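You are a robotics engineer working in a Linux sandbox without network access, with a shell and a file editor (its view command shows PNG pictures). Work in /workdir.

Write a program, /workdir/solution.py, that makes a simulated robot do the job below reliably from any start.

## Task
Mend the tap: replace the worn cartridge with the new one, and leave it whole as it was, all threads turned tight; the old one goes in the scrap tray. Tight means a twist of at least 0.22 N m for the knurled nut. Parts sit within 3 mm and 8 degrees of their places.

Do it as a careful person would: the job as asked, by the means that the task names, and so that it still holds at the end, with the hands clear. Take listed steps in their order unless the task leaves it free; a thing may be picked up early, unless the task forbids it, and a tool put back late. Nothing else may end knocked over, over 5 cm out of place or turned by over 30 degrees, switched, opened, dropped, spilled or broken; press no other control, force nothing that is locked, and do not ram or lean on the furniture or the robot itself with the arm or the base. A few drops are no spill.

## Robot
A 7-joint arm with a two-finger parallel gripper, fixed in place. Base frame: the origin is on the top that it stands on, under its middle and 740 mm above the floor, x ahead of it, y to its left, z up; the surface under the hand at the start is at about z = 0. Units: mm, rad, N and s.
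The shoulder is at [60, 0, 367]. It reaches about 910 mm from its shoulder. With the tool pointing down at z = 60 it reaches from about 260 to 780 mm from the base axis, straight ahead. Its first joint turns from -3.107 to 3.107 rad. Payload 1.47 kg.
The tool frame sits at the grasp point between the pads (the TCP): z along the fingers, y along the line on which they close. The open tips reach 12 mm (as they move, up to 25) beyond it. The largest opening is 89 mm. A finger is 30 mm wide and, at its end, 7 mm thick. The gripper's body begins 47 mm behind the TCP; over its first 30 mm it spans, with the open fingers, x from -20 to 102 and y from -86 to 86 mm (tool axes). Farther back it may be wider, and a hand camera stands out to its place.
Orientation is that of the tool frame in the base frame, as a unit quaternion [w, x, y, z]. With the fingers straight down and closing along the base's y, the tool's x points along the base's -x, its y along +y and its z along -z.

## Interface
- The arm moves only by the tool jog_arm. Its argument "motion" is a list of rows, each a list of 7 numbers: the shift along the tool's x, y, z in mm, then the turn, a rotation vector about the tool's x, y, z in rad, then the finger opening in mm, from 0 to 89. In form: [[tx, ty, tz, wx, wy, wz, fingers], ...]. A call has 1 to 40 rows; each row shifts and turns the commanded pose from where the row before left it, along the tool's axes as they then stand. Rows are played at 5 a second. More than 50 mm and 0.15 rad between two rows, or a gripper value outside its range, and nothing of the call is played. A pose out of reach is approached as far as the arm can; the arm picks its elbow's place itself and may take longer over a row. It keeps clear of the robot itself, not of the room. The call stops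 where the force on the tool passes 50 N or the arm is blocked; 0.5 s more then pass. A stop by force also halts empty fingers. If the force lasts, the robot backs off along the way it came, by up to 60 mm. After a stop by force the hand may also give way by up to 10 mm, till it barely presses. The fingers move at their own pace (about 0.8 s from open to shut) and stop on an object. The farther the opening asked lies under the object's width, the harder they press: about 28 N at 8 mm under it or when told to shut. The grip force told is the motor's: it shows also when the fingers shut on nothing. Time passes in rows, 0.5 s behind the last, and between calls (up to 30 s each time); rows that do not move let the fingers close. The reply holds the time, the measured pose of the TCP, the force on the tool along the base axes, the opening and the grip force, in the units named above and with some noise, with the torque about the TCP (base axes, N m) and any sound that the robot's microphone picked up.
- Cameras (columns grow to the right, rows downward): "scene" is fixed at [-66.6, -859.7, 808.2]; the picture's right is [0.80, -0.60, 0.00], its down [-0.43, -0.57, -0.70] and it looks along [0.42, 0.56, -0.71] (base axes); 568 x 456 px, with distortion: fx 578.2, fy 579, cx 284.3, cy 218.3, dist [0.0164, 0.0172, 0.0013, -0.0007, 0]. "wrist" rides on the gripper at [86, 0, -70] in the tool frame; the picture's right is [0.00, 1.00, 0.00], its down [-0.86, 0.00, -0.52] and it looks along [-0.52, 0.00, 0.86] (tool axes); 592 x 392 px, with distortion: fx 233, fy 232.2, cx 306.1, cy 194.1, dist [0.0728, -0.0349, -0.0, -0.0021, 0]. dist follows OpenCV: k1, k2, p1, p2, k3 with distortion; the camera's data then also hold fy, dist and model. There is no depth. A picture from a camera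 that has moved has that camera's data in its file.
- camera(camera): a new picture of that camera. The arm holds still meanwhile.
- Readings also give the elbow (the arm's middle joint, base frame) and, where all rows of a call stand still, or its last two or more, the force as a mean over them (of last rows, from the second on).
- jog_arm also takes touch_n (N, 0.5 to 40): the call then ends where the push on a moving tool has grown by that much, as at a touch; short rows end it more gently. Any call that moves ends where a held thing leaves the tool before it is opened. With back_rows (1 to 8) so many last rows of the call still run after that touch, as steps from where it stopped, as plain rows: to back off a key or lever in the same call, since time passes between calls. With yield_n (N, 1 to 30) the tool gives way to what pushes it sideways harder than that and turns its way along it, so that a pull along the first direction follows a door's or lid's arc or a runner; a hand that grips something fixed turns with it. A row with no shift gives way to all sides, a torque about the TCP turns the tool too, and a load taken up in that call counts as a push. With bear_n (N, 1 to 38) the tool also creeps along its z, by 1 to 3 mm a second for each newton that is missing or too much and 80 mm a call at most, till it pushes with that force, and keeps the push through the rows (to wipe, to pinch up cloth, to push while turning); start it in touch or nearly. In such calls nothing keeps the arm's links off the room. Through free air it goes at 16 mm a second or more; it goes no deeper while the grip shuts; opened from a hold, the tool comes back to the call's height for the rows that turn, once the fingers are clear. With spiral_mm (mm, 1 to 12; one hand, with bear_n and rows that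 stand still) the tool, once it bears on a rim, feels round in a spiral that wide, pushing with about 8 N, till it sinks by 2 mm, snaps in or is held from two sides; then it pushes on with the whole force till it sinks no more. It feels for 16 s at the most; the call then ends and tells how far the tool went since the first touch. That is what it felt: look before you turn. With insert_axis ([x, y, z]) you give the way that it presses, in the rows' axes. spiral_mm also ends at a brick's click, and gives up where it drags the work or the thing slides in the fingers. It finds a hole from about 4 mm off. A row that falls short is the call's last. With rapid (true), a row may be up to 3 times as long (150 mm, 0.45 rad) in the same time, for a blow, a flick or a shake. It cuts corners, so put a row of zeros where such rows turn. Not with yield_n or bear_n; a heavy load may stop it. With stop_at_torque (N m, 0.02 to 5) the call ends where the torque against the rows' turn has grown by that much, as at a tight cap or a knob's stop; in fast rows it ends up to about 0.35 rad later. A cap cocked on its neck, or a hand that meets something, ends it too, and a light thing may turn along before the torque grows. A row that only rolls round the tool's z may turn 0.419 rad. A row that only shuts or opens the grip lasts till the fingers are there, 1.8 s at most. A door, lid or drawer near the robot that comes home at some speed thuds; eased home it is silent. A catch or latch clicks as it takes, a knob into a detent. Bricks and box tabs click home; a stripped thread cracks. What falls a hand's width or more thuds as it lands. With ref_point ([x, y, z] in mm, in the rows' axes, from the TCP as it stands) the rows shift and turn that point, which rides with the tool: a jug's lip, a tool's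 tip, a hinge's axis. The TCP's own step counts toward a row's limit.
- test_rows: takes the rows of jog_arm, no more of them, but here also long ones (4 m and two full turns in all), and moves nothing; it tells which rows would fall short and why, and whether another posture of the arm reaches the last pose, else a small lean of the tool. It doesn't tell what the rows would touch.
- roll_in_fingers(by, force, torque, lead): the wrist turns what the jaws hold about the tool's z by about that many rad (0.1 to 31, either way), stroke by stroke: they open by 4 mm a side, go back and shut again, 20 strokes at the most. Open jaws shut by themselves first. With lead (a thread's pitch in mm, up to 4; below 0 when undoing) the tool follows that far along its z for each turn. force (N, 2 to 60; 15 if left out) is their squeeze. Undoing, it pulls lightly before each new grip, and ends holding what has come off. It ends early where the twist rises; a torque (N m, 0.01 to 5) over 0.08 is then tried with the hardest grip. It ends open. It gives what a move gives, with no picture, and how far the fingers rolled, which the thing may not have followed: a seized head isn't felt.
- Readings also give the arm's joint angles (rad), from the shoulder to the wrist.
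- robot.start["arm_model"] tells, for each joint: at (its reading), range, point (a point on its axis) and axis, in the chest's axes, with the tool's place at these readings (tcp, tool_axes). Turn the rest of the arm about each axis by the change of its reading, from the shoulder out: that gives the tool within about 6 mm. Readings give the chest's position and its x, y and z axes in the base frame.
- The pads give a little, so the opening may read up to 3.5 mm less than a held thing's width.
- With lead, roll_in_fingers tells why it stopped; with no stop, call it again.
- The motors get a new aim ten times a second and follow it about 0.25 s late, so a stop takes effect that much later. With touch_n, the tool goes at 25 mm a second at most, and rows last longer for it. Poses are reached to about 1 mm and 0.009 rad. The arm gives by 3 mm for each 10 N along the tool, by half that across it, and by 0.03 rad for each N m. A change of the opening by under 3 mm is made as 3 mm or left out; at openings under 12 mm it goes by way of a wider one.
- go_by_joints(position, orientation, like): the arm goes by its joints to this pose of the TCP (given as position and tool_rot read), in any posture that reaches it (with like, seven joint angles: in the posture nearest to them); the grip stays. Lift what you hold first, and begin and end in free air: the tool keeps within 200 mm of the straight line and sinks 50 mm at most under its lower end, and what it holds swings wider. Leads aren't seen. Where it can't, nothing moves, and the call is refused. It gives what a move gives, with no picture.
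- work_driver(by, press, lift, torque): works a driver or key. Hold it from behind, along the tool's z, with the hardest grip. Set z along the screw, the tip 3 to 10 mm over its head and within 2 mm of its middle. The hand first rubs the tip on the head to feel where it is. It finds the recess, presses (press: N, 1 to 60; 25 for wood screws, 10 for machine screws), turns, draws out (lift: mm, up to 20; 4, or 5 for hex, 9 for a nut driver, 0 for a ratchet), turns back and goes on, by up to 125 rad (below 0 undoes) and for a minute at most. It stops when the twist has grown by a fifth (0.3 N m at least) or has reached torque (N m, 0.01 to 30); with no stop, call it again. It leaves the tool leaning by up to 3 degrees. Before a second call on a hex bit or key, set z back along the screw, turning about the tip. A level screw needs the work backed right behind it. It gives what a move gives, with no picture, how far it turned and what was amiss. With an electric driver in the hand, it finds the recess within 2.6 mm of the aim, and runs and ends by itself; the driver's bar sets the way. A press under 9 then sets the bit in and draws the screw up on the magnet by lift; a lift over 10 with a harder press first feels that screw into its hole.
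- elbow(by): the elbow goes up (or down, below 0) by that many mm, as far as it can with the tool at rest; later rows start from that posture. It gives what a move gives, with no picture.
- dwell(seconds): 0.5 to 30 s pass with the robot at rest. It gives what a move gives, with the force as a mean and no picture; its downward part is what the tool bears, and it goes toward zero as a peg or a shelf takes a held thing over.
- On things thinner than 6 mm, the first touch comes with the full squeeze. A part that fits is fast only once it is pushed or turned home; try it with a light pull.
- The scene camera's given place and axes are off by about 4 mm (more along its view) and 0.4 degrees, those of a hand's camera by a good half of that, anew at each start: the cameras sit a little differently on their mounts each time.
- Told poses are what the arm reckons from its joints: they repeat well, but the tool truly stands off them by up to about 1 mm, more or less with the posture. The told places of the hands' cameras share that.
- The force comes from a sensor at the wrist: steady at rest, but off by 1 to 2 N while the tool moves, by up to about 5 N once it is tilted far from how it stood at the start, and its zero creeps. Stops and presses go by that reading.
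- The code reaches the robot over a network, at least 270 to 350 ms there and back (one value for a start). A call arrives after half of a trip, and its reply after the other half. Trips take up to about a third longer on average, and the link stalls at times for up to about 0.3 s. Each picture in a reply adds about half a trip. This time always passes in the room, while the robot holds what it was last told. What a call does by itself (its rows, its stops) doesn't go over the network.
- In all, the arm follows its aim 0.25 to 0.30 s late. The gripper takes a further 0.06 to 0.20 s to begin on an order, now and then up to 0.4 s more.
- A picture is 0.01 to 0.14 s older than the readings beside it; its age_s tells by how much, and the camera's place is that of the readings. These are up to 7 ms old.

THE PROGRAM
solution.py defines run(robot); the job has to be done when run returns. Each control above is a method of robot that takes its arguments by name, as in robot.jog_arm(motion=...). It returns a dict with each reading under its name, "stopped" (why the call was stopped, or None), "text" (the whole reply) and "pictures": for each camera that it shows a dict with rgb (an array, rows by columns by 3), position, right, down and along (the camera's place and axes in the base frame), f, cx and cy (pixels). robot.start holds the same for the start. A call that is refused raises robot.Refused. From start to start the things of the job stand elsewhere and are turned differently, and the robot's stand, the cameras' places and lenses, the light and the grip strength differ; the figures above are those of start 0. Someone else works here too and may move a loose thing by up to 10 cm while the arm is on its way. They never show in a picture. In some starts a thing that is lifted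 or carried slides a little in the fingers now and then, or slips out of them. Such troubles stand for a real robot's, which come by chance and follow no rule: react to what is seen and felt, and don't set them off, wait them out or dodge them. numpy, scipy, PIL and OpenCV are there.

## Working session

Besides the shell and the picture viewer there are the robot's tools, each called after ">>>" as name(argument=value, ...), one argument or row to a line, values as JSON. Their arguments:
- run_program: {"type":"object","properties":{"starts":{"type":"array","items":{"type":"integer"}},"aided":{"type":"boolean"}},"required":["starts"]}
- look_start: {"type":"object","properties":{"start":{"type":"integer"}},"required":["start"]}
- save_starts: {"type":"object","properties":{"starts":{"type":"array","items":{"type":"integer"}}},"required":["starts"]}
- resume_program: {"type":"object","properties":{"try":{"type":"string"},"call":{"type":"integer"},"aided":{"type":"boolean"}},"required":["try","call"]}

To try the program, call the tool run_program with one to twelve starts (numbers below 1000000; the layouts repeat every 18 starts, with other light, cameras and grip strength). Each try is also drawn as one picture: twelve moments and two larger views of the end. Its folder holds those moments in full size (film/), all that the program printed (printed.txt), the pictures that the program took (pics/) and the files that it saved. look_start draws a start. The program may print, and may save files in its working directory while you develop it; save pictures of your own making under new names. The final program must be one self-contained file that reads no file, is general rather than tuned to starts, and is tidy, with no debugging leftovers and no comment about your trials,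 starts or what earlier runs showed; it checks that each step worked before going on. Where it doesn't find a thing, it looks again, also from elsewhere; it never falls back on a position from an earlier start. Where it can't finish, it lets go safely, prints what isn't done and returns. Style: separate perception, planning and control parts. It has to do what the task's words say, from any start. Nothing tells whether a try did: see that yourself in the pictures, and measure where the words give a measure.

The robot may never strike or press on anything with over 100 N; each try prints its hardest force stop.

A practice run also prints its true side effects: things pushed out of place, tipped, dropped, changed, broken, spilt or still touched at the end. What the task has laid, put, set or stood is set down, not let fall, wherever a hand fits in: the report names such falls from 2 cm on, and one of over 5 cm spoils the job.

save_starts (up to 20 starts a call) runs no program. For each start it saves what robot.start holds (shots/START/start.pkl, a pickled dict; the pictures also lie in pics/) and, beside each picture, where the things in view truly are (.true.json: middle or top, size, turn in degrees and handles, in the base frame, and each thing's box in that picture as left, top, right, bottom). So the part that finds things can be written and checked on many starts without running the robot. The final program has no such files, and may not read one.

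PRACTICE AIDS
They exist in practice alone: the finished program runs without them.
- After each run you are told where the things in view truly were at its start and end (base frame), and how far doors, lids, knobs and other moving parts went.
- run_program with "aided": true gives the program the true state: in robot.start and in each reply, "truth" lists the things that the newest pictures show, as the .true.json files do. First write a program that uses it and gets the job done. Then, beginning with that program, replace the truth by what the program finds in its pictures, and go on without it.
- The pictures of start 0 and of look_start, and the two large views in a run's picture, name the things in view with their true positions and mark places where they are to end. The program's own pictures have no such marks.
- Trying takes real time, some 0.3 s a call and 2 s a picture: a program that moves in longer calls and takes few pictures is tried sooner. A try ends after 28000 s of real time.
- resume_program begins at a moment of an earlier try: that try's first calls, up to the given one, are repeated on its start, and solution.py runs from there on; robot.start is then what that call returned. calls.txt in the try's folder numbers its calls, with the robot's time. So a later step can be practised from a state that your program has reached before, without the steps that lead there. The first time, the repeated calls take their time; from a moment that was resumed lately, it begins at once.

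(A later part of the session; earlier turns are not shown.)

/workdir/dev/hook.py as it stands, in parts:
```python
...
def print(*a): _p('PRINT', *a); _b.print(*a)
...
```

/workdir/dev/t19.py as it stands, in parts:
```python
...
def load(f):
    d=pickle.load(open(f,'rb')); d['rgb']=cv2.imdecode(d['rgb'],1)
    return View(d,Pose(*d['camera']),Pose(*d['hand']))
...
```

```bash
cd /workdir; python3 - <<'E'
import pickle,glob
last=None
for f in sorted(glob.glob('runs/079_start341/*.pkl')):
    d=pickle.load(open(f,'rb'))
    for t in d['truth'] or []:
        if 'box' in t['name']:
            k=str({a:b for a,b in t.items() if a not in('box',)})
            if k!=last: print(f,t); last=k
E
sed -n 512,530p runs/079_start346/log.txt | cut -c1-200; ls runs/079_start341/film runs/079_start346/film
```

```text
runs/079_start341/024_see_lug.pkl {'name': 'tool box lid', 'centre': [282.0, -423.0, 167.0], 'handles': [[207.0, -349.0, 131.0]], 'moves': 'turns', 'axis': [0.71, 0.71, 0.0], 'pivot': [358.0, -499.0, 125.0], 'now': -0.0, 'shut_open': [0.0, 105.0]}
runs/079_start341/024_see_lug.pkl {'name': 'tool box', 'centre': [283.0, -424.0, 62.0], 'size': [400.0, 208.0, 123.0], 'yaw': -135.0, 'tilt': 0, 'foot_top_z': [0.0, 123.0]}
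runs/079_start341/025_see_lug.pkl {'name': 'tool box lid', 'centre': [282.0, -423.0, 167.0], 'handles': [[207.0, -349.0, 131.0]], 'moves': 'turns', 'axis': [0.71, 0.71, 0.0], 'pivot': [358.0, -499.0, 125.0], 'now': -0.0, 'shut_open': [0.0, 105.0]}
runs/079_start341/025_see_lug.pkl {'name': 'tool box', 'centre': [283.0, -424.0, 62.0], 'size': [400.0, 208.0, 123.0], 'yaw': -135.0, 'tilt': 0, 'foot_top_z': [0.0, 123.0]}
runs/079_start341/026_take_standing.pkl {'name': 'tool box lid', 'centre': [282.0, -423.0, 167.0], 'handles': [[207.0, -349.0, 131.0]], 'moves': 'turns', 'axis': [0.71, 0.71, 0.0], 'pivot': [358.0, -499.0, 125.0], 'now': -0.0, 'shut_open': [0.0, 105.0]}
runs/079_start341/026_take_standing.pkl {'name': 'tool box', 'centre': [283.0, -424.0, 62.0], 'size': [400.0, 208.0, 123.0], 'yaw': -135.0, 'tilt': 0, 'foot_top_z': [0.0, 123.0]}
runs/079_start341/027_take_standing.pkl {'name': 'tool box lid', 'centre': [282.0, -423.0, 167.0], 'handles': [[207.0, -349.0, 131.0]], 'moves': 'turns', 'axis': [0.71, 0.71, 0.0], 'pivot': [358.0, -499.0, 125.0], 'now': -0.0, 'shut_open': [0.0, 105.0]}
runs/079_start341/027_take_standing.pkl {'name': 'tool box', 'centre': [283.0, -424.0, 62.0], 'size': [400.0, 208.0, 123.0], 'yaw': -135.0, 'tilt': 0, 'foot_top_z': [0.0, 123.0]}
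runs/079_start341/028_take_standing.pkl {'name': 'tool box lid', 'centre': [282.0, -423.0, 167.0], 'handles': [[207.0, -349.0, 131.0]], 'moves': 'turns', 'axis': [0.71, 0.71, 0.0], 'pivot': [358.0, -499.0, 125.0], 'now': -0.0, 'shut_open': [0.0, 105.0]}
runs/079_start341/029_note_grip.pkl {'name': 'tool box', 'centre': [283.0, -424.0, 62.0], 'size': [400.0, 208.0, 123.0], 'yaw': -135.0, 'tilt': 0, 'foot_top_z': [0.0, 123.0]}
runs/079_start341/029_note_grip.pkl {'name': 'tool box lid', 'centre': [282.0, -423.0, 167.0], 'handles': [[207.0, -349.0, 131.0]], 'moves': 'turns', 'axis': [0.71, 0.71, 0.0], 'pivot': [358.0, -499.0, 125.0], 'now': -0.0, 'shut_open': [0.0, 105.0]}
runs/079_start341/030_sightings.pkl {'name': 'tool box', 'centre': [283.0, -424.0, 62.0], 'size': [400.0, 208.0, 123.0], 'yaw': -135.0, 'tilt': 0, 'foot_top_z': [0.0, 123.0]}
runs/079_start341/031_inspect.pkl {'name': 'tool box lid', 'centre': [282.0, -423.0, 167.0], 'handles': [[207.0, -349.0, 131.0]], 'moves': 'turns', 'axis': [0.71, 0.71, 0.0], 'pivot': [358.0, -499.0, 125.0], 'now': -0.0, 'shut_open': [0.0, 105.0]}
runs/079_start341/031_inspect.pkl {'name': 'tool box', 'centre': [283.0, -424.0, 62.0], 'size': [400.0, 208.0, 123.0], 'yaw': -135.0, 'tilt': 0, 'foot_top_z': [0.0, 123.0]}
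runs/079_start341/032_inspect.pkl {'name': 'tool box lid', 'centre': [282.0, -423.0, 167.0], 'handles': [[207.0, -349.0, 131.0]], 'moves': 'turns', 'axis': [0.71, 0.71, 0.0], 'pivot': [358.0, -499.0, 125.0], 'now': -0.0, 'shut_open': [0.0, 105.0]}
runs/079_start341/032_inspect.pkl {'name': 'tool box', 'centre': [283.0, -424.0, 62.0], 'size': [400.0, 208.0, 123.0], 'yaw': -135.0, 'tilt': 0, 'foot_top_z': [0.0, 123.0]}
runs/079_start341/033_inspect.pkl {'name': 'tool box lid', 'centre': [282.0, -423.0, 167.0], 'handles': [[207.0, -349.0, 131.0]], 'moves': 'turns', 'axis': [0.71, 0.71, 0.0], 'pivot': [358.0, -499.0, 125.0], 'now': -0.0, 'shut_open': [0.0, 105.0]}
runs/079_start341/033_inspect.pkl {'name': 'tool box', 'centre': [283.0, -424.0, 62.0], 'size': [400.0, 208.0, 123.0], 'yaw': -135.0, 'tilt': 0, 'foot_top_z': [0.0, 123.0]}
runs/079_start341/034_sightings.pkl {'name': 'tool box lid', 'centre': [282.0, -423.0, 167.0], 'handles': [[207.0, -349.0, 131.0]], 'moves': 'turns', 'axis': [0.71, 0.71, 0.0], 'pivot': [358.0, -499.0, 125.0], 'now': -0.0, 'shut_open': [0.0, 105.0]}
runs/079_start341/034_sightings.pkl {'name': 'tool box', 'centre': [283.0, -424.0, 62.0], 'size': [400.0, 208.0, 123.0], 'yaw': -135.0, 'tilt': 0, 'foot_top_z': [0.0, 123.0]}
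runs/079_start341/035_inspect.pkl {'name': 'tool box lid', 'centre': [282.0, -423.0, 167.0], 'handles': [[207.0, -349.0, 131.0]], 'moves': 'turns', 'axis': [0.71, 0.71, 0.0], 'pivot': [358.0, -499.0, 125.0], 'now': -0.0, 'shut_open': [0.0, 105.0]}
runs/079_start341/035_inspect.pkl {'name': 'tool box', 'centre': [283.0, -424.0, 62.0], 'size': [400.0, 208.0, 123.0], 'yaw': -135.0, 'tilt': 0, 'foot_top_z': [0.0, 123.0]}
runs/079_start341/036_inspect.pkl {'name': 'tool box lid', 'centre': [282.0, -423.0, 167.0], 'handles': [[207.0, -349.0, 131.0]], 'moves': 'turns', 'axis': [0.71, 0.71, 0.0], 'pivot': [358.0, -499.0, 125.0], 'now': -0.0, 'shut_open': [0.0, 105.0]}
runs/079_start341/036_inspect.pkl {'name': 'tool box', 'centre': [283.0, -424.0, 62.0], 'size': [400.0, 208.0, 123.0], 'yaw': -135.0, 'tilt': 0, 'foot_top_z': [0.0, 123.0]}
runs/079_start341/037_inspect.pkl {'name': 'tool box lid', 'centre': [282.0, -423.0, 167.0], 'handles': [[207.0, -349.0, 131.0]], 'moves': 'turns', 'axis': [0.71, 0.71, 0.0], 'pivot': [358.0, -499.0, 125.0], 'now': -0.0, 'shut_open': [0.0, 105.0]}
runs/079_start341/037_inspect.pkl {'name': 'tool box', 'centre': [283.0, -424.0, 62.0], 'size': [400.0, 208.0, 123.0], 'yaw': -135.0, 'tilt': 0, 'foot_top_z': [0.0, 123.0]}
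runs/079_start341/038_sightings.pkl {'name': 'tool box lid', 'centre': [282.0, -423.0, 167.0], 'handles': [[207.0, -349.0, 131.0]], 'moves': 'turns', 'axis': [0.71, 0.71, 0.0], 'pivot': [358.0, -499.0, 125.0], 'now': -0.0, 'shut_open': [0.0, 105.0]}
runs/079_start341/038_sightings.pkl {'name': 'tool box', 'centre': [283.0, -424.0, 62.0], 'size': [400.0, 208.0, 123.0], 'yaw': -135.0, 'tilt': 0, 'foot_top_z': [0.0, 123.0]}
runs/079_start341/039_inspect.pkl {'name': 'tool box lid', 'centre': [282.0, -423.0, 167.0], 'handles': [[207.0, -349.0, 131.0]], 'moves': 'turns', 'axis': [0.71, 0.71, 0.0], 'pivot': [358.0, -499.0, 125.0], 'now': -0.0, 'shut_open': [0.0, 105.0]}
runs/079_start341/039_inspect.pkl {'name': 'tool box', 'centre': [283.0, -424.0, 62.0], 'size': [400.0, 208.0, 123.0], 'yaw': -135.0, 'tilt': 0, 'foot_top_z': [0.0, 123.0]}
runs/079_start341/040_inspect.pkl {'name': 'tool box lid', 'centre': [282.0, -423.0, 167.0], 'handles': [[207.0, -349.0, 131.0]], 'moves': 'turns', 'axis': [0.71, 0.71, 0.0], 'pivot': [358.0, -499.0, 125.0], 'now': -0.0, 'shut_open': [0.0, 105.0]}
runs/079_start341/040_inspect.pkl {'name': 'tool box', 'centre': [283.0, -424.0, 62.0], 'size': [400.0, 208.0, 123.0], 'yaw': -135.0, 'tilt': 0, 'foot_top_z': [0.0, 123.0]}
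runs/079_start341/041_inspect.pkl {'name': 'tool box lid', 'centre': [282.0, -423.0, 167.0], 'handles': [[207.0, -349.0, 131.0]], 'moves': 'turns', 'axis': [0.71, 0.71, 0.0], 'pivot': [358.0, -499.0, 125.0], 'now': -0.0, 'shut_open': [0.0, 105.0]}
runs/079_start341/041_inspect.pkl {'name': 'tool box', 'centre': [283.0, -424.0, 62.0], 'size': [400.0, 208.0, 123.0], 'yaw': -135.0, 'tilt': 0, 'foot_top_z': [0.0, 123.0]}
runs/079_start341/042_sightings.pkl {'name': 'tool box lid', 'centre': [270.0, -463.0, 167.0], 'handles': [[195.0, -389.0, 131.0]], 'moves': 'turns', 'axis': [0.7, 0.71, 0.0], 'pivot': [347.0, -538.0, 125.0], 'now': -0.0, 'shut_open': [0.0, 105.0]}
runs/079_start341/042_sightings.pkl {'name': 'tool box', 'centre': [271.0, -464.0, 62.0], 'size': [400.0, 208.0, 123.0], 'yaw': -134.0, 'tilt': 0, 'foot_top_z': [0.0, 123.0]}
runs/079_start341/043_inspect.pkl {'name': 'tool box lid', 'centre': [270.0, -463.0, 167.0], 'handles': [[195.0, -389.0, 131.0]], 'moves': 'turns', 'axis': [0.7, 0.71, 0.0], 'pivot': [347.0, -538.0, 125.0], 'now': -0.0, 'shut_open': [0.0, 105.0]}
runs/079_start341/043_inspect.pkl {'name': 'tool box', 'centre': [271.0, -464.0, 62.0], 'size': [400.0, 208.0, 123.0], 'yaw': -134.0, 'tilt': 0, 'foot_top_z': [0.0, 123.0]}
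runs/079_start341/044_inspect.pkl {'name': 'tool box lid', 'centre': [270.0, -463.0, 167.0], 'handles': [[195.0, -389.0, 131.0]], 'moves': 'turns', 'axis': [0.7, 0.71, 0.0], 'pivot': [347.0, -538.0, 125.0], 'now': -0.0, 'shut_open': [0.0, 105.0]}
runs/079_start341/044_inspect.pkl {'name': 'tool box', 'centre': [271.0, -464.0, 62.0], 'size': [400.0, 208.0, 123.0], 'yaw': -134.0, 'tilt': 0, 'foot_top_z': [0.0, 123.0]}
runs/079_start341/045_inspect.pkl {'name': 'tool box lid', 'centre': [270.0, -463.0, 167.0], 'handles': [[195.0, -389.0, 131.0]], 'moves': 'turns', 'axis': [0.7, 0.71, 0.0], 'pivot': [347.0, -538.0, 125.0], 'now': -0.0, 'shut_open': [0.0, 105.0]}
runs/079_start341/045_inspect.pkl {'name': 'tool box', 'centre': [271.0, -464.0, 62.0], 'size': [400.0, 208.0, 123.0], 'yaw': -134.0, 'tilt': 0, 'foot_top_z': [0.0, 123.0]}
runs/079_start341/046_see_lug.pkl {'name': 'tool box lid', 'centre': [270.0, -463.0, 167.0], 'handles': [[195.0, -389.0, 131.0]], 'moves': 'turns', 'axis': [0.7, 0.71, 0.0], 'pivot': [347.0, -538.0, 125.0], 'now': -0.0, 'shut_open': [0.0, 105.0]}
runs/079_start341/046_see_lug.pkl {'name': 'tool box', 'centre': [271.0, -464.0, 62.0], 'size': [400.0, 208.0, 123.0], 'yaw': -134.0, 'tilt': 0, 'foot_top_z': [0.0, 123.0]}
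runs/079_start341/048_see_lug.pkl {'name': 'tool box lid', 'centre': [270.0, -463.0, 167.0], 'handles': [[195.0, -389.0, 131.0]], 'moves': 'turns', 'axis': [0.7, 0.71, 0.0], 'pivot': [347.0, -538.0, 125.0], 'now': -0.0, 'shut_open': [0.0, 105.0]}
runs/079_start341/048_see_lug.pkl {'name': 'tool box', 'centre': [271.0, -464.0, 62.0], 'size': [400.0, 208.0, 123.0], 'yaw': -134.0, 'tilt': 0, 'foot_top_z': [0.0, 123.0]}
runs/079_start341/049_sightings.pkl {'name': 'tool box lid', 'centre': [270.0, -463.0, 167.0], 'handles': [[195.0, -389.0, 131.0]], 'moves': 'turns', 'axis': [0.7, 0.71, 0.0], 'pivot': [347.0, -538.0, 125.0], 'now': -0.0, 'shut_open': [0.0, 105.0]}
runs/079_start341/049_sightings.pkl {'name': 'tool box', 'centre': [271.0, -464.0, 62.0], 'size': [400.0, 208.0, 123.0], 'yaw': -134.0, 'tilt': 0, 'foot_top_z': [0.0, 123.0]}
runs/079_start341/050_inspect.pkl {'name': 'tool box lid', 'centre': [270.0, -463.0, 167.0], 'handles': [[195.0, -389.0, 131.0]], 'moves': 'turns', 'axis': [0.7, 0.71, 0.0], 'pivot': [347.0, -538.0, 125.0], 'now': -0.0, 'shut_open': [0.0, 105.0]}
runs/079_start341/050_inspect.pkl {'name': 'tool box', 'centre': [271.0, -464.0, 62.0], 'size': [400.0, 208.0, 123.0], 'yaw': -134.0, 'tilt': 0, 'foot_top_z': [0.0, 123.0]}
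runs/079_start341/051_inspect.pkl {'name': 'tool box lid', 'centre': [270.0, -463.0, 167.0], 'handles': [[195.0, -389.0, 131.0]], 'moves': 'turns', 'axis': [0.7, 0.71, 0.0], 'pivot': [347.0, -538.0, 125.0], 'now': -0.0, 'shut_open': [0.0, 105.0]}
runs/079_start341/051_inspect.pkl {'name': 'tool box', 'centre': [271.0, -464.0, 62.0], 'size': [400.0, 208.0, 123.0], 'yaw': -134.0, 'tilt': 0, 'foot_top_z': [0.0, 123.0]}
runs/079_start341/052_inspect.pkl {'name': 'tool box lid', 'centre': [270.0, -463.0, 167.0], 'handles': [[195.0, -389.0, 131.0]], 'moves': 'turns', 'axis': [0.7, 0.71, 0.0], 'pivot': [347.0, -538.0, 125.0], 'now': -0.0, 'shut_open': [0.0, 105.0]}
runs/079_start341/052_inspect.pkl {'name': 'tool box', 'centre': [271.0, -464.0, 62.0], 'size': [400.0, 208.0, 123.0], 'yaw': -134.0, 'tilt': 0, 'foot_top_z': [0.0, 123.0]}
runs/079_start341/053_see_lug.pkl {'name': 'tool box lid', 'centre': [270.0, -463.0, 167.0], 'handles': [[195.0, -389.0, 131.0]], 'moves': 'turns', 'axis': [0.7, 0.71, 0.0], 'pivot': [347.0, -538.0, 125.0], 'now': -0.0, 'shut_open': [0.0, 105.0]}
runs/079_start341/053_see_lug.pkl {'name': 'tool box', 'centre': [271.0, -464.0, 62.0], 'size': [400.0, 208.0, 123.0], 'yaw': -134.0, 'tilt': 0, 'foot_top_z': [0.0, 123.0]}
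runs/079_start341/055_see_lug.pkl {'name': 'tool box lid', 'centre': [270.0, -463.0, 167.0], 'handles': [[195.0, -389.0, 131.0]], 'moves': 'turns', 'axis': [0.7, 0.71, 0.0], 'pivot': [347.0, -538.0, 125.0], 'now': -0.0, 'shut_open': [0.0, 105.0]}
runs/079_start341/055_see_lug.pkl {'name': 'tool box', 'centre': [271.0, -464.0, 62.0], 'size': [400.0, 208.0, 123.0], 'yaw': -134.0, 'tilt': 0, 'foot_top_z': [0.0, 123.0]}
runs/079_start341/056_sightings.pkl {'name': 'tool box lid', 'centre': [270.0, -463.0, 167.0], 'handles': [[195.0, -389.0, 131.0]], 'moves': 'turns', 'axis': [0.7, 0.71, 0.0], 'pivot': [347.0, -538.0, 125.0], 'now': -0.0, 'shut_open': [0.0, 105.0]}
runs/079_start341/056_sightings.pkl {'name': 'tool box', 'centre': [271.0, -464.0, 62.0], 'size': [400.0, 208.0, 123.0], 'yaw': -134.0, 'tilt': 0, 'foot_top_z': [0.0, 123.0]}
runs/079_start341/057_inspect.pkl {'name': 'tool box lid', 'centre': [270.0, -463.0, 167.0], 'handles': [[195.0, -389.0, 131.0]], 'moves': 'turns', 'axis': [0.7, 0.71, 0.0], 'pivot': [347.0, -538.0, 125.0], 'now': -0.0, 'shut_open': [0.0, 105.0]}
runs/079_start341/057_inspect.pkl {'name': 'tool box', 'centre': [271.0, -464.0, 62.0], 'size': [400.0, 208.0, 123.0], 'yaw': -134.0, 'tilt': 0, 'foot_top_z': [0.0, 123.0]}
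runs/079_start341/058_inspect.pkl {'name': 'tool box lid', 'centre': [270.0, -463.0, 167.0], 'handles': [[195.0, -389.0, 131.0]], 'moves': 'turns', 'axis': [0.7, 0.71, 0.0], 'pivot': [347.0, -538.0, 125.0], 'now': -0.0, 'shut_open': [0.0, 105.0]}
runs/079_start341/058_inspect.pkl {'name': 'tool box', 'centre': [271.0, -464.0, 62.0], 'size': [400.0, 208.0, 123.0], 'yaw': -134.0, 'tilt': 0, 'foot_top_z': [0.0, 123.0]}
runs/079_start341/059_inspect.pkl {'name': 'tool box lid', 'centre': [270.0, -463.0, 167.0], 'handles': [[195.0, -389.0, 131.0]], 'moves': 'turns', 'axis': [0.7, 0.71, 0.0], 'pivot': [347.0, -538.0, 125.0], 'now': -0.0, 'shut_open': [0.0, 105.0]}
runs/079_start341/059_inspect.pkl {'name': 'tool box', 'centre': [271.0, -464.0, 62.0], 'size': [400.0, 208.0, 123.0], 'yaw': -134.0, 'tilt': 0, 'foot_top_z': [0.0, 123.0]}
runs/079_start341/060_see_lug.pkl {'name': 'tool box lid', 'centre': [270.0, -463.0, 167.0], 'handles': [[195.0, -389.0, 131.0]], 'moves': 'turns', 'axis': [0.7, 0.71, 0.0], 'pivot': [347.0, -538.0, 125.0], 'now': -0.0, 'shut_open': [0.0, 105.0]}
runs/079_start341/060_see_lug.pkl {'name': 'tool box', 'centre': [271.0, -464.0, 62.0], 'size': [400.0, 208.0, 123.0], 'yaw': -134.0, 'tilt': 0, 'foot_top_z': [0.0, 123.0]}
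runs/079_start341/062_see_lug.pkl {'name': 'tool box lid', 'centre': [270.0, -463.0, 167.0], 'handles': [[195.0, -389.0, 131.0]], 'moves': 'turns', 'axis': [0.7, 0.71, 0.0], 'pivot': [347.0, -538.0, 125.0], 'now': -0.0, 'shut_open': [0.0, 105.0]}
runs/079_start341/062_see_lug.pkl {'name': 'tool box', 'centre': [271.0, -464.0, 62.0], 'size': [400.0, 208.0, 123.0], 'yaw': -134.0, 'tilt': 0, 'foot_top_z': [0.0, 123.0]}
runs/079_start341/063_sightings.pkl {'name': 'tool box lid', 'centre': [270.0, -463.0, 167.0], 'handles': [[195.0, -389.0, 131.0]], 'moves': 'turns', 'axis': [0.7, 0.71, 0.0], 'pivot': [347.0, -538.0, 125.0], 'now': -0.0, 'shut_open': [0.0, 105.0]}
< truncated lines 72-265 >
...9.0, 131.0]], 'moves': 'turns', 'axis': [0.7, 0.71, 0.0], 'pivot': [347.0, -538.0, 125.0], 'now': -0.0, 'shut_open': [0.0, 105.0]}
runs/079_start341/176_inspect.pkl {'name': 'tool box', 'centre': [271.0, -464.0, 62.0], 'size': [400.0, 208.0, 123.0], 'yaw': -134.0, 'tilt': 0, 'foot_top_z': [0.0, 123.0]}
runs/079_start341/177_inspect.pkl {'name': 'tool box lid', 'centre': [270.0, -463.0, 167.0], 'handles': [[195.0, -389.0, 131.0]], 'moves': 'turns', 'axis': [0.7, 0.71, 0.0], 'pivot': [347.0, -538.0, 125.0], 'now': -0.0, 'shut_open': [0.0, 105.0]}
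runs/079_start341/177_inspect.pkl {'name': 'tool box', 'centre': [271.0, -464.0, 62.0], 'size': [400.0, 208.0, 123.0], 'yaw': -134.0, 'tilt': 0, 'foot_top_z': [0.0, 123.0]}
runs/079_start341/178_inspect.pkl {'name': 'tool box lid', 'centre': [270.0, -463.0, 167.0], 'handles': [[195.0, -389.0, 131.0]], 'moves': 'turns', 'axis': [0.7, 0.71, 0.0], 'pivot': [347.0, -538.0, 125.0], 'now': -0.0, 'shut_open': [0.0, 105.0]}
runs/079_start341/178_inspect.pkl {'name': 'tool box', 'centre': [271.0, -464.0, 62.0], 'size': [400.0, 208.0, 123.0], 'yaw': -134.0, 'tilt': 0, 'foot_top_z': [0.0, 123.0]}
runs/079_start341/179_see_lug.pkl {'name': 'tool box lid', 'centre': [270.0, -463.0, 167.0], 'handles': [[195.0, -389.0, 131.0]], 'moves': 'turns', 'axis': [0.7, 0.71, 0.0], 'pivot': [347.0, -538.0, 125.0], 'now': -0.0, 'shut_open': [0.0, 105.0]}
runs/079_start341/179_see_lug.pkl {'name': 'tool box', 'centre': [271.0, -464.0, 62.0], 'size': [400.0, 208.0, 123.0], 'yaw': -134.0, 'tilt': 0, 'foot_top_z': [0.0, 123.0]}
runs/079_start341/181_see_lug.pkl {'name': 'tool box lid', 'centre': [270.0, -463.0, 167.0], 'handles': [[195.0, -389.0, 131.0]], 'moves': 'turns', 'axis': [0.7, 0.71, 0.0], 'pivot': [347.0, -538.0, 125.0], 'now': -0.0, 'shut_open': [0.0, 105.0]}
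runs/079_start341/181_see_lug.pkl {'name': 'tool box', 'centre': [271.0, -464.0, 62.0], 'size': [400.0, 208.0, 123.0], 'yaw': -134.0, 'tilt': 0, 'foot_top_z': [0.0, 123.0]}
runs/079_start341/182_sightings.pkl {'name': 'tool box lid', 'centre': [270.0, -463.0, 167.0], 'handles': [[195.0, -389.0, 131.0]], 'moves': 'turns', 'axis': [0.7, 0.71, 0.0], 'pivot': [347.0, -538.0, 125.0], 'now': -0.0, 'shut_open': [0.0, 105.0]}
runs/079_start341/182_sightings.pkl {'name': 'tool box', 'centre': [271.0, -464.0, 62.0], 'size': [400.0, 208.0, 123.0], 'yaw': -134.0, 'tilt': 0, 'foot_top_z': [0.0, 123.0]}
runs/079_start341/183_inspect.pkl {'name': 'tool box lid', 'centre': [270.0, -463.0, 167.0], 'handles': [[195.0, -389.0, 131.0]], 'moves': 'turns', 'axis': [0.7, 0.71, 0.0], 'pivot': [347.0, -538.0, 125.0], 'now': -0.0, 'shut_open': [0.0, 105.0]}
runs/079_start341/183_inspect.pkl {'name': 'tool box', 'centre': [271.0, -464.0, 62.0], 'size': [400.0, 208.0, 123.0], 'yaw': -134.0, 'tilt': 0, 'foot_top_z': [0.0, 123.0]}
runs/079_start341/184_inspect.pkl {'name': 'tool box lid', 'centre': [270.0, -463.0, 167.0], 'handles': [[195.0, -389.0, 131.0]], 'moves': 'turns', 'axis': [0.7, 0.71, 0.0], 'pivot': [347.0, -538.0, 125.0], 'now': -0.0, 'shut_open': [0.0, 105.0]}
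runs/079_start341/184_inspect.pkl {'name': 'tool box', 'centre': [271.0, -464.0, 62.0], 'size': [400.0, 208.0, 123.0], 'yaw': -134.0, 'tilt': 0, 'foot_top_z': [0.0, 123.0]}
runs/079_start341/185_inspect.pkl {'name': 'tool box lid', 'centre': [270.0, -463.0, 167.0], 'handles': [[195.0, -389.0, 131.0]], 'moves': 'turns', 'axis': [0.7, 0.71, 0.0], 'pivot': [347.0, -538.0, 125.0], 'now': -0.0, 'shut_open': [0.0, 105.0]}
runs/079_start341/185_inspect.pkl {'name': 'tool box', 'centre': [271.0, -464.0, 62.0], 'size': [400.0, 208.0, 123.0], 'yaw': -134.0, 'tilt': 0, 'foot_top_z': [0.0, 123.0]}
runs/079_start341/186_see_lug.pkl {'name': 'tool box lid', 'centre': [270.0, -463.0, 167.0], 'handles': [[195.0, -389.0, 131.0]], 'moves': 'turns', 'axis': [0.7, 0.71, 0.0], 'pivot': [347.0, -538.0, 125.0], 'now': -0.0, 'shut_open': [0.0, 105.0]}
runs/079_start341/186_see_lug.pkl {'name': 'tool box', 'centre': [271.0, -464.0, 62.0], 'size': [400.0, 208.0, 123.0], 'yaw': -134.0, 'tilt': 0, 'foot_top_z': [0.0, 123.0]}
runs/079_start341/188_see_lug.pkl {'name': 'tool box lid', 'centre': [270.0, -463.0, 167.0], 'handles': [[195.0, -389.0, 131.0]], 'moves': 'turns', 'axis': [0.7, 0.71, 0.0], 'pivot': [347.0, -538.0, 125.0], 'now': -0.0, 'shut_open': [0.0, 105.0]}
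runs/079_start341/188_see_lug.pkl {'name': 'tool box', 'centre': [271.0, -464.0, 62.0], 'size': [400.0, 208.0, 123.0], 'yaw': -134.0, 'tilt': 0, 'foot_top_z': [0.0, 123.0]}
runs/079_start341/189_sightings.pkl {'name': 'tool box lid', 'centre': [270.0, -463.0, 167.0], 'handles': [[195.0, -389.0, 131.0]], 'moves': 'turns', 'axis': [0.7, 0.71, 0.0], 'pivot': [347.0, -538.0, 125.0], 'now': -0.0, 'shut_open': [0.0, 105.0]}
runs/079_start341/189_sightings.pkl {'name': 'tool box', 'centre': [271.0, -464.0, 62.0], 'size': [400.0, 208.0, 123.0], 'yaw': -134.0, 'tilt': 0, 'foot_top_z': [0.0, 123.0]}
runs/079_start341/190_inspect.pkl {'name': 'tool box lid', 'centre': [270.0, -463.0, 167.0], 'handles': [[195.0, -389.0, 131.0]], 'moves': 'turns', 'axis': [0.7, 0.71, 0.0], 'pivot': [347.0, -538.0, 125.0], 'now': -0.0, 'shut_open': [0.0, 105.0]}
runs/079_start341/190_inspect.pkl {'name': 'tool box', 'centre': [271.0, -464.0, 62.0], 'size': [400.0, 208.0, 123.0], 'yaw': -134.0, 'tilt': 0, 'foot_top_z': [0.0, 123.0]}
runs/079_start341/191_inspect.pkl {'name': 'tool box lid', 'centre': [270.0, -463.0, 167.0], 'handles': [[195.0, -389.0, 131.0]], 'moves': 'turns', 'axis': [0.7, 0.71, 0.0], 'pivot': [347.0, -538.0, 125.0], 'now': -0.0, 'shut_open': [0.0, 105.0]}
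runs/079_start341/191_inspect.pkl {'name': 'tool box', 'centre': [271.0, -464.0, 62.0], 'size': [400.0, 208.0, 123.0], 'yaw': -134.0, 'tilt': 0, 'foot_top_z': [0.0, 123.0]}
runs/079_start341/192_inspect.pkl {'name': 'tool box lid', 'centre': [270.0, -463.0, 167.0], 'handles': [[195.0, -389.0, 131.0]], 'moves': 'turns', 'axis': [0.7, 0.71, 0.0], 'pivot': [347.0, -538.0, 125.0], 'now': -0.0, 'shut_open': [0.0, 105.0]}
runs/079_start341/192_inspect.pkl {'name': 'tool box', 'centre': [271.0, -464.0, 62.0], 'size': [400.0, 208.0, 123.0], 'yaw': -134.0, 'tilt': 0, 'foot_top_z': [0.0, 123.0]}
runs/079_start341/193_see_lug.pkl {'name': 'tool box lid', 'centre': [270.0, -463.0, 167.0], 'handles': [[195.0, -389.0, 131.0]], 'moves': 'turns', 'axis': [0.7, 0.71, 0.0], 'pivot': [347.0, -538.0, 125.0], 'now': -0.0, 'shut_open': [0.0, 105.0]}
runs/079_start341/193_see_lug.pkl {'name': 'tool box', 'centre': [271.0, -464.0, 62.0], 'size': [400.0, 208.0, 123.0], 'yaw': -134.0, 'tilt': 0, 'foot_top_z': [0.0, 123.0]}
runs/079_start341/195_see_lug.pkl {'name': 'tool box lid', 'centre': [270.0, -463.0, 167.0], 'handles': [[195.0, -389.0, 131.0]], 'moves': 'turns', 'axis': [0.7, 0.71, 0.0], 'pivot': [347.0, -538.0, 125.0], 'now': -0.0, 'shut_open': [0.0, 105.0]}
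runs/079_start341/195_see_lug.pkl {'name': 'tool box', 'centre': [271.0, -464.0, 62.0], 'size': [400.0, 208.0, 123.0], 'yaw': -134.0, 'tilt': 0, 'foot_top_z': [0.0, 123.0]}
runs/079_start341/196_sightings.pkl {'name': 'tool box lid', 'centre': [270.0, -463.0, 167.0], 'handles': [[195.0, -389.0, 131.0]], 'moves': 'turns', 'axis': [0.7, 0.71, 0.0], 'pivot': [347.0, -538.0, 125.0], 'now': -0.0, 'shut_open': [0.0, 105.0]}
runs/079_start341/196_sightings.pkl {'name': 'tool box', 'centre': [271.0, -464.0, 62.0], 'size': [400.0, 208.0, 123.0], 'yaw': -134.0, 'tilt': 0, 'foot_top_z': [0.0, 123.0]}
runs/079_start341/197_inspect.pkl {'name': 'tool box lid', 'centre': [270.0, -463.0, 167.0], 'handles': [[195.0, -389.0, 131.0]], 'moves': 'turns', 'axis': [0.7, 0.71, 0.0], 'pivot': [347.0, -538.0, 125.0], 'now': -0.0, 'shut_open': [0.0, 105.0]}
runs/079_start341/197_inspect.pkl {'name': 'tool box', 'centre': [271.0, -464.0, 62.0], 'size': [400.0, 208.0, 123.0], 'yaw': -134.0, 'tilt': 0, 'foot_top_z': [0.0, 123.0]}
runs/079_start341/198_inspect.pkl {'name': 'tool box lid', 'centre': [270.0, -463.0, 167.0], 'handles': [[195.0, -389.0, 131.0]], 'moves': 'turns', 'axis': [0.7, 0.71, 0.0], 'pivot': [347.0, -538.0, 125.0], 'now': -0.0, 'shut_open': [0.0, 105.0]}
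runs/079_start341/198_inspect.pkl {'name': 'tool box', 'centre': [271.0, -464.0, 62.0], 'size': [400.0, 208.0, 123.0], 'yaw': -134.0, 'tilt': 0, 'foot_top_z': [0.0, 123.0]}
runs/079_start341/199_inspect.pkl {'name': 'tool box lid', 'centre': [270.0, -463.0, 167.0], 'handles': [[195.0, -389.0, 131.0]], 'moves': 'turns', 'axis': [0.7, 0.71, 0.0], 'pivot': [347.0, -538.0, 125.0], 'now': -0.0, 'shut_open': [0.0, 105.0]}
runs/079_start341/199_inspect.pkl {'name': 'tool box', 'centre': [271.0, -464.0, 62.0], 'size': [400.0, 208.0, 123.0], 'yaw': -134.0, 'tilt': 0, 'foot_top_z': [0.0, 123.0]}
runs/079_start341/200_see_lug.pkl {'name': 'tool box lid', 'centre': [270.0, -463.0, 167.0], 'handles': [[195.0, -389.0, 131.0]], 'moves': 'turns', 'axis': [0.7, 0.71, 0.0], 'pivot': [347.0, -538.0, 125.0], 'now': -0.0, 'shut_open': [0.0, 105.0]}
runs/079_start341/200_see_lug.pkl {'name': 'tool box', 'centre': [271.0, -464.0, 62.0], 'size': [400.0, 208.0, 123.0], 'yaw': -134.0, 'tilt': 0, 'foot_top_z': [0.0, 123.0]}
runs/079_start341/202_see_lug.pkl {'name': 'tool box lid', 'centre': [270.0, -463.0, 167.0], 'handles': [[195.0, -389.0, 131.0]], 'moves': 'turns', 'axis': [0.7, 0.71, 0.0], 'pivot': [347.0, -538.0, 125.0], 'now': -0.0, 'shut_open': [0.0, 105.0]}
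runs/079_start341/202_see_lug.pkl {'name': 'tool box', 'centre': [271.0, -464.0, 62.0], 'size': [400.0, 208.0, 123.0], 'yaw': -134.0, 'tilt': 0, 'foot_top_z': [0.0, 123.0]}
runs/079_start341/203_sightings.pkl {'name': 'tool box lid', 'centre': [270.0, -463.0, 167.0], 'handles': [[195.0, -389.0, 131.0]], 'moves': 'turns', 'axis': [0.7, 0.71, 0.0], 'pivot': [347.0, -538.0, 125.0], 'now': -0.0, 'shut_open': [0.0, 105.0]}
runs/079_start341/203_sightings.pkl {'name': 'tool box', 'centre': [271.0, -464.0, 62.0], 'size': [400.0, 208.0, 123.0], 'yaw': -134.0, 'tilt': 0, 'foot_top_z': [0.0, 123.0]}
runs/079_start341/204_inspect.pkl {'name': 'tool box lid', 'centre': [270.0, -463.0, 167.0], 'handles': [[195.0, -389.0, 131.0]], 'moves': 'turns', 'axis': [0.7, 0.71, 0.0], 'pivot': [347.0, -538.0, 125.0], 'now': -0.0, 'shut_open': [0.0, 105.0]}
runs/079_start341/204_inspect.pkl {'name': 'tool box', 'centre': [271.0, -464.0, 62.0], 'size': [400.0, 208.0, 123.0], 'yaw': -134.0, 'tilt': 0, 'foot_top_z': [0.0, 123.0]}
runs/079_start341/205_inspect.pkl {'name': 'tool box lid', 'centre': [270.0, -463.0, 167.0], 'handles': [[195.0, -389.0, 131.0]], 'moves': 'turns', 'axis': [0.7, 0.71, 0.0], 'pivot': [347.0, -538.0, 125.0], 'now': -0.0, 'shut_open': [0.0, 105.0]}
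runs/079_start341/205_inspect.pkl {'name': 'tool box', 'centre': [271.0, -464.0, 62.0], 'size': [400.0, 208.0, 123.0], 'yaw': -134.0, 'tilt': 0, 'foot_top_z': [0.0, 123.0]}
runs/079_start341/206_inspect.pkl {'name': 'tool box lid', 'centre': [270.0, -463.0, 167.0], 'handles': [[195.0, -389.0, 131.0]], 'moves': 'turns', 'axis': [0.7, 0.71, 0.0], 'pivot': [347.0, -538.0, 125.0], 'now': -0.0, 'shut_open': [0.0, 105.0]}
runs/079_start341/206_inspect.pkl {'name': 'tool box', 'centre': [271.0, -464.0, 62.0], 'size': [400.0, 208.0, 123.0], 'yaw': -134.0, 'tilt': 0, 'foot_top_z': [0.0, 123.0]}
runs/079_start341/207_see_lug.pkl {'name': 'tool box lid', 'centre': [270.0, -463.0, 167.0], 'handles': [[195.0, -389.0, 131.0]], 'moves': 'turns', 'axis': [0.7, 0.71, 0.0], 'pivot': [347.0, -538.0, 125.0], 'now': -0.0, 'shut_open': [0.0, 105.0]}
runs/079_start341/207_see_lug.pkl {'name': 'tool box', 'centre': [271.0, -464.0, 62.0], 'size': [400.0, 208.0, 123.0], 'yaw': -134.0, 'tilt': 0, 'foot_top_z': [0.0, 123.0]}
runs/079_start341/209_see_lug.pkl {'name': 'tool box lid', 'centre': [270.0, -463.0, 167.0], 'handles': [[195.0, -389.0, 131.0]], 'moves': 'turns', 'axis': [0.7, 0.71, 0.0], 'pivot': [347.0, -538.0, 125.0], 'now': -0.0, 'shut_open': [0.0, 105.0]}
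runs/079_start341/209_see_lug.pkl {'name': 'tool box', 'centre': [271.0, -464.0, 62.0], 'size': [400.0, 208.0, 123.0], 'yaw': -134.0, 'tilt': 0, 'foot_top_z': [0.0, 123.0]}
runs/079_start341/210_take_standing.pkl {'name': 'tool box lid', 'centre': [270.0, -463.0, 167.0], 'handles': [[195.0, -389.0, 131.0]], 'moves': 'turns', 'axis': [0.7, 0.71, 0.0], 'pivot': [347.0, -538.0, 125.0], 'now': -0.0, 'shut_open': [0.0, 105.0]}
runs/079_start341/210_take_standing.pkl {'name': 'tool box', 'centre': [271.0, -464.0, 62.0], 'size': [400.0, 208.0, 123.0], 'yaw': -134.0, 'tilt': 0, 'foot_top_z': [0.0, 123.0]}
runs/079_start341/211_take_standing.pkl {'name': 'tool box lid', 'centre': [270.0, -463.0, 167.0], 'handles': [[195.0, -389.0, 131.0]], 'moves': 'turns', 'axis': [0.7, 0.71, 0.0], 'pivot': [347.0, -538.0, 125.0], 'now': -0.0, 'shut_open': [0.0, 105.0]}
runs/079_start341/211_take_standing.pkl {'name': 'tool box', 'centre': [271.0, -464.0, 62.0], 'size': [400.0, 208.0, 123.0], 'yaw': -134.0, 'tilt': 0, 'foot_top_z': [0.0, 123.0]}
        | #102 body dome cover [ 373.6 -115.     0. ] sup 0.15 tilt 109 TRUE (180, array([204.6, -37.7,  35.9]))
      inspect t=1326 dome cover 
        travel t=1326 [406.1  25.7 170. ] y134 p-0 r-2.3
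        travel t=1338 [431.5  15.6 164. ] y2 p-0 r0.0
        travel t=1344 [407.    3.4 176. ] y-129 p-0 r2.3
        | #105 body dome cover [416.5  14.9   0. ] sup 0.12 tilt 105 TRUE (180, array([213.1, -18.3,  34.8]))
      travel t=1350 [ 369.6 -143.   200. ] y-151 p-0 r2.2
      | #108 find dome cover (200, 0.0) sup 0.40 [394.1   1.2   0. ] err [-203.8   90.7   -0.9] -149deg tilt 180
      | #108 strays [[506.0, -363.0], [178.0, -3.0], [238.0, -135.0], [258.0, -91.0]] TRUE [172.0, -19.0, 14.0]
      inspect t=1359 dome cover 
        travel t=1359 [ 490.8 -365.4  338. ] y-171 p-0 r2.3
        travel t=1364 [ 517.2 -372.5  338. ] y-39 p-0 r0.0
          | stop: stopped in row 17: the force on the tool passed its limit at 56 N (the [ 488.7 -376.6  333.4] [0.9 0.3 0.7] 88.8
          RAISED Trouble the arm was stopped in row 17: the force on the tool passed its limit at 56 N (the readings are from after the stop)
        RAISED Trouble the arm was stopped in row 17: the force on the tool passed its limit at 56 N (the readings are from after the stop)
      RAISED Trouble the arm was stopped in row 17: the force on the tool passed its limit at 56 N (the readings are from after the stop)
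    RAISED Trouble the arm was stopped in row 17: the force on the tool passed its limit at 56 N (the readings are from after the stop)
PRINT Mishap: the arm was stopped in row 17: the force on the tool passed its limit at 56 N (the readings are from after the stop).
  recover t=1369 
runs/079_start341/film:
00_0s.png
01_41s.png
02_79s.png
03_118s.png
04_270s.png
05_392s.png
06_554s.png
07_765s.png
08_1055s.png
09_1240s.png
10_1449s.png
11_1676s.png

runs/079_start346/film:
00_0s.png
01_55s.png
02_89s.png
03_243s.png
04_390s.png
05_554s.png
06_857s.png
07_1115s.png
08_1391s.png
09_1722s.png
10_2011s.png
11_2469s.png
```

```bash
cd /workdir; ls shots | head -3; python3 - <<'E'
import pickle,numpy as np,glob
from scipy.spatial.transform import Rotation as R
np.set_printoptions(precision=0,suppress=True)
s=pickle.load(open(sorted(glob.glob('shots/*/start.pkl'))[0],'rb'))
m=s['arm_model']; print(str(m)[:300])
J=m['joints'] if 'joints' in m else None
def fk(q):
    P=[np.array(j['point'],float) for j in J]; A=[np.array(j['axis'],float) for j in J]
    tcp=np.array(m['tcp'],float); ax=np.array(m['tool_axes'],float)
    for i,j in enumerate(J):
        r=R.from_rotvec(A[i]*(q[i]-j['at']))
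        for k in range(i+1,7): P[k]=P[i]+r.apply(P[k]-P[i]); A[k]=r.apply(A[k])
        tcp=P[i]+r.apply(tcp-P[i]); ax=r.apply(ax)
    o=np.array([0,0,367.])
    return [p+o for p in P],A,tcp+o,ax
P,A,t,ax=fk([0.695, -0.738, -2.133, 2.742, 0.298, 0.63, -2.454])
for p,a in zip(P,A): print(p, np.round(a,2).tolist(), 'hand', ax@(p-t)*[1,-1,-1], 'face', (p-[209,-350,0])@[-.71,.71,0])
print(t)
E
sed -n 215,231p runs/079_start341/log.txt | cut -c1-150
```

```text
0
1
10
{'at': [-1.02102, -0.54, 0.09146, 2.44364, 0.04992, 1.23639, 2.18271], 'range': [[-3.05433, 3.05433], [-2.02458, 2.05949], [-3.05433, 3.05433], [-0.05236, 3.15905], [-3.05433, 3.05433], [-1.65806, 3.10669], [-3.05433, 3.05433]], 'point': [[60.0, 0.0, 0.0], [60.0, 0.0, 0.0], [-18.7, 128.4, 251.3], [8
        take_awkward t=560 new cartridge
          choose t=560 
            -> [352.8 -67.3  26.7] y45 p-57 r-1.0
          approach t=560 [352.8 -67.3  26.7] y45 p-57 r-1.0 48.0
            travel t=570 [ 275.4 -144.6   97. ] y45 p-57 r-1.4
              ROLL -2.454 [-78.9, -172.9, 565.0]
              WOUND [0.695, -0.738, -2.133, 2.742, 0.298, 0.63, -2.454] [-78.9, -172.9, 565.0]
          | stop: stopped in row 8: TOUCH [345.1 -76.   33.3] [ 0.7 -0.2  1.4] 48.0
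          draw_clear t=586 new cartridge 33.0
          RAISED Missed the new cartridge was not reached
        RAISED Missed the new cartridge was not reached
      RAISED Missed the new cartridge was not reached
    RAISED Missed the new cartridge was not reached
PRINT Mishap: the new cartridge was not reached.
  recover t=595 
    search t=608 new cartridge
      travel t=610 [386.  -95.5 200. ] y-16 p-0 r0.0Traceback (most recent call last):
  File "<stdin>", line 16, in <module>
  File "<stdin>", line 8, in fk
TypeError: 'NoneType' object is not iterable
```

```bash
cd /workdir; cat > dev/fk.py <<'E'
import pickle,numpy as np,glob
from scipy.spatial.transform import Rotation as R
m=pickle.load(open('/workdir/shots/0/start.pkl','rb'))['arm_model']
def fk(q):
    P=[np.array(p,float) for p in m['point']]; A=[np.array(a,float) for a in m['axis']]
    tcp=np.array(m['tcp'],float); ax=np.array(m['tool_axes'],float)
    for i in range(7):
        r=R.from_rotvec(A[i]*(q[i]-m['at'][i]))
        for k in range(i+1,7): P[k]=P[i]+r.apply(P[k]-P[i]); A[k]=r.apply(A[k])
        tcp=P[i]+r.apply(tcp-P[i]); ax=r.apply(ax)
    o=np.array([0,0,367.])
    return [p+o for p in P],A,tcp+o,ax
E
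python3 - <<'E'
exec(open('/workdir/dev/fk.py').read())
np.set_printoptions(precision=0,suppress=True)
for q in ([0.695, -0.738, -2.133, 2.742, 0.298, 0.63, -2.454], m['at']):
  P,A,t,ax=fk(q)
  for p,a in zip(P,A): print(p, np.round(a,2).tolist(), 'hand', ax@(p-t)*[1,-1,-1], 'face %.0f'%((p-[209,-350,0])@[-.71,.71,0]))
  print(t)
E
```

```text
[ 60.   0. 367.] [0.0, 0.0, 1.0] hand [199. 255. 187.] face 354
[ 60.   0. 367.] [-0.64, 0.77, 0.0] hand [199. 255. 187.] face 354
[ -91. -126.  584.] [-0.52, -0.43, 0.74] hand [276. 274. 469.] face 372
[ -79. -174.  565.] [0.82, -0.01, 0.57] hand [246. 232. 480.] face 330
[ 117. -235.  280.] [0.57, 0.05, -0.82] hand [ 59.  48. 247.] face 146
[ 117. -235.  280.] [0.79, -0.3, 0.53] hand [ 59.  48. 247.] face 146
[ 187. -234.  178.] [0.59, 0.6, -0.54] hand [ -0.   0. 150.] face 98
[ 275. -144.   97.]
[ 60.   0. 367.] [0.0, 0.0, 1.0] hand [ 196. -253.    8.] face 354
[ 60.   0. 367.] [0.85, 0.52, 0.0] hand [ 196. -253.    8.] face 354
[-19. 128. 618.] [-0.27, 0.44, 0.86] hand [ 275. -381.  259.] face 501
[  9.  93. 645.] [0.81, 0.59, -0.05] hand [ 247. -346.  286.] face 456
[ 212. -191.  606.] [0.54, -0.77, -0.33] hand [ 44. -62. 247.] face 111
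[ 212. -191.  606.] [0.82, 0.57, 0.0] hand [ 44. -62. 247.] face 111
[ 256. -253.  509.] [0.0, -0.0, -1.0] hand [ -0.   0. 150.] face 35
[ 256. -253.  359.]
```

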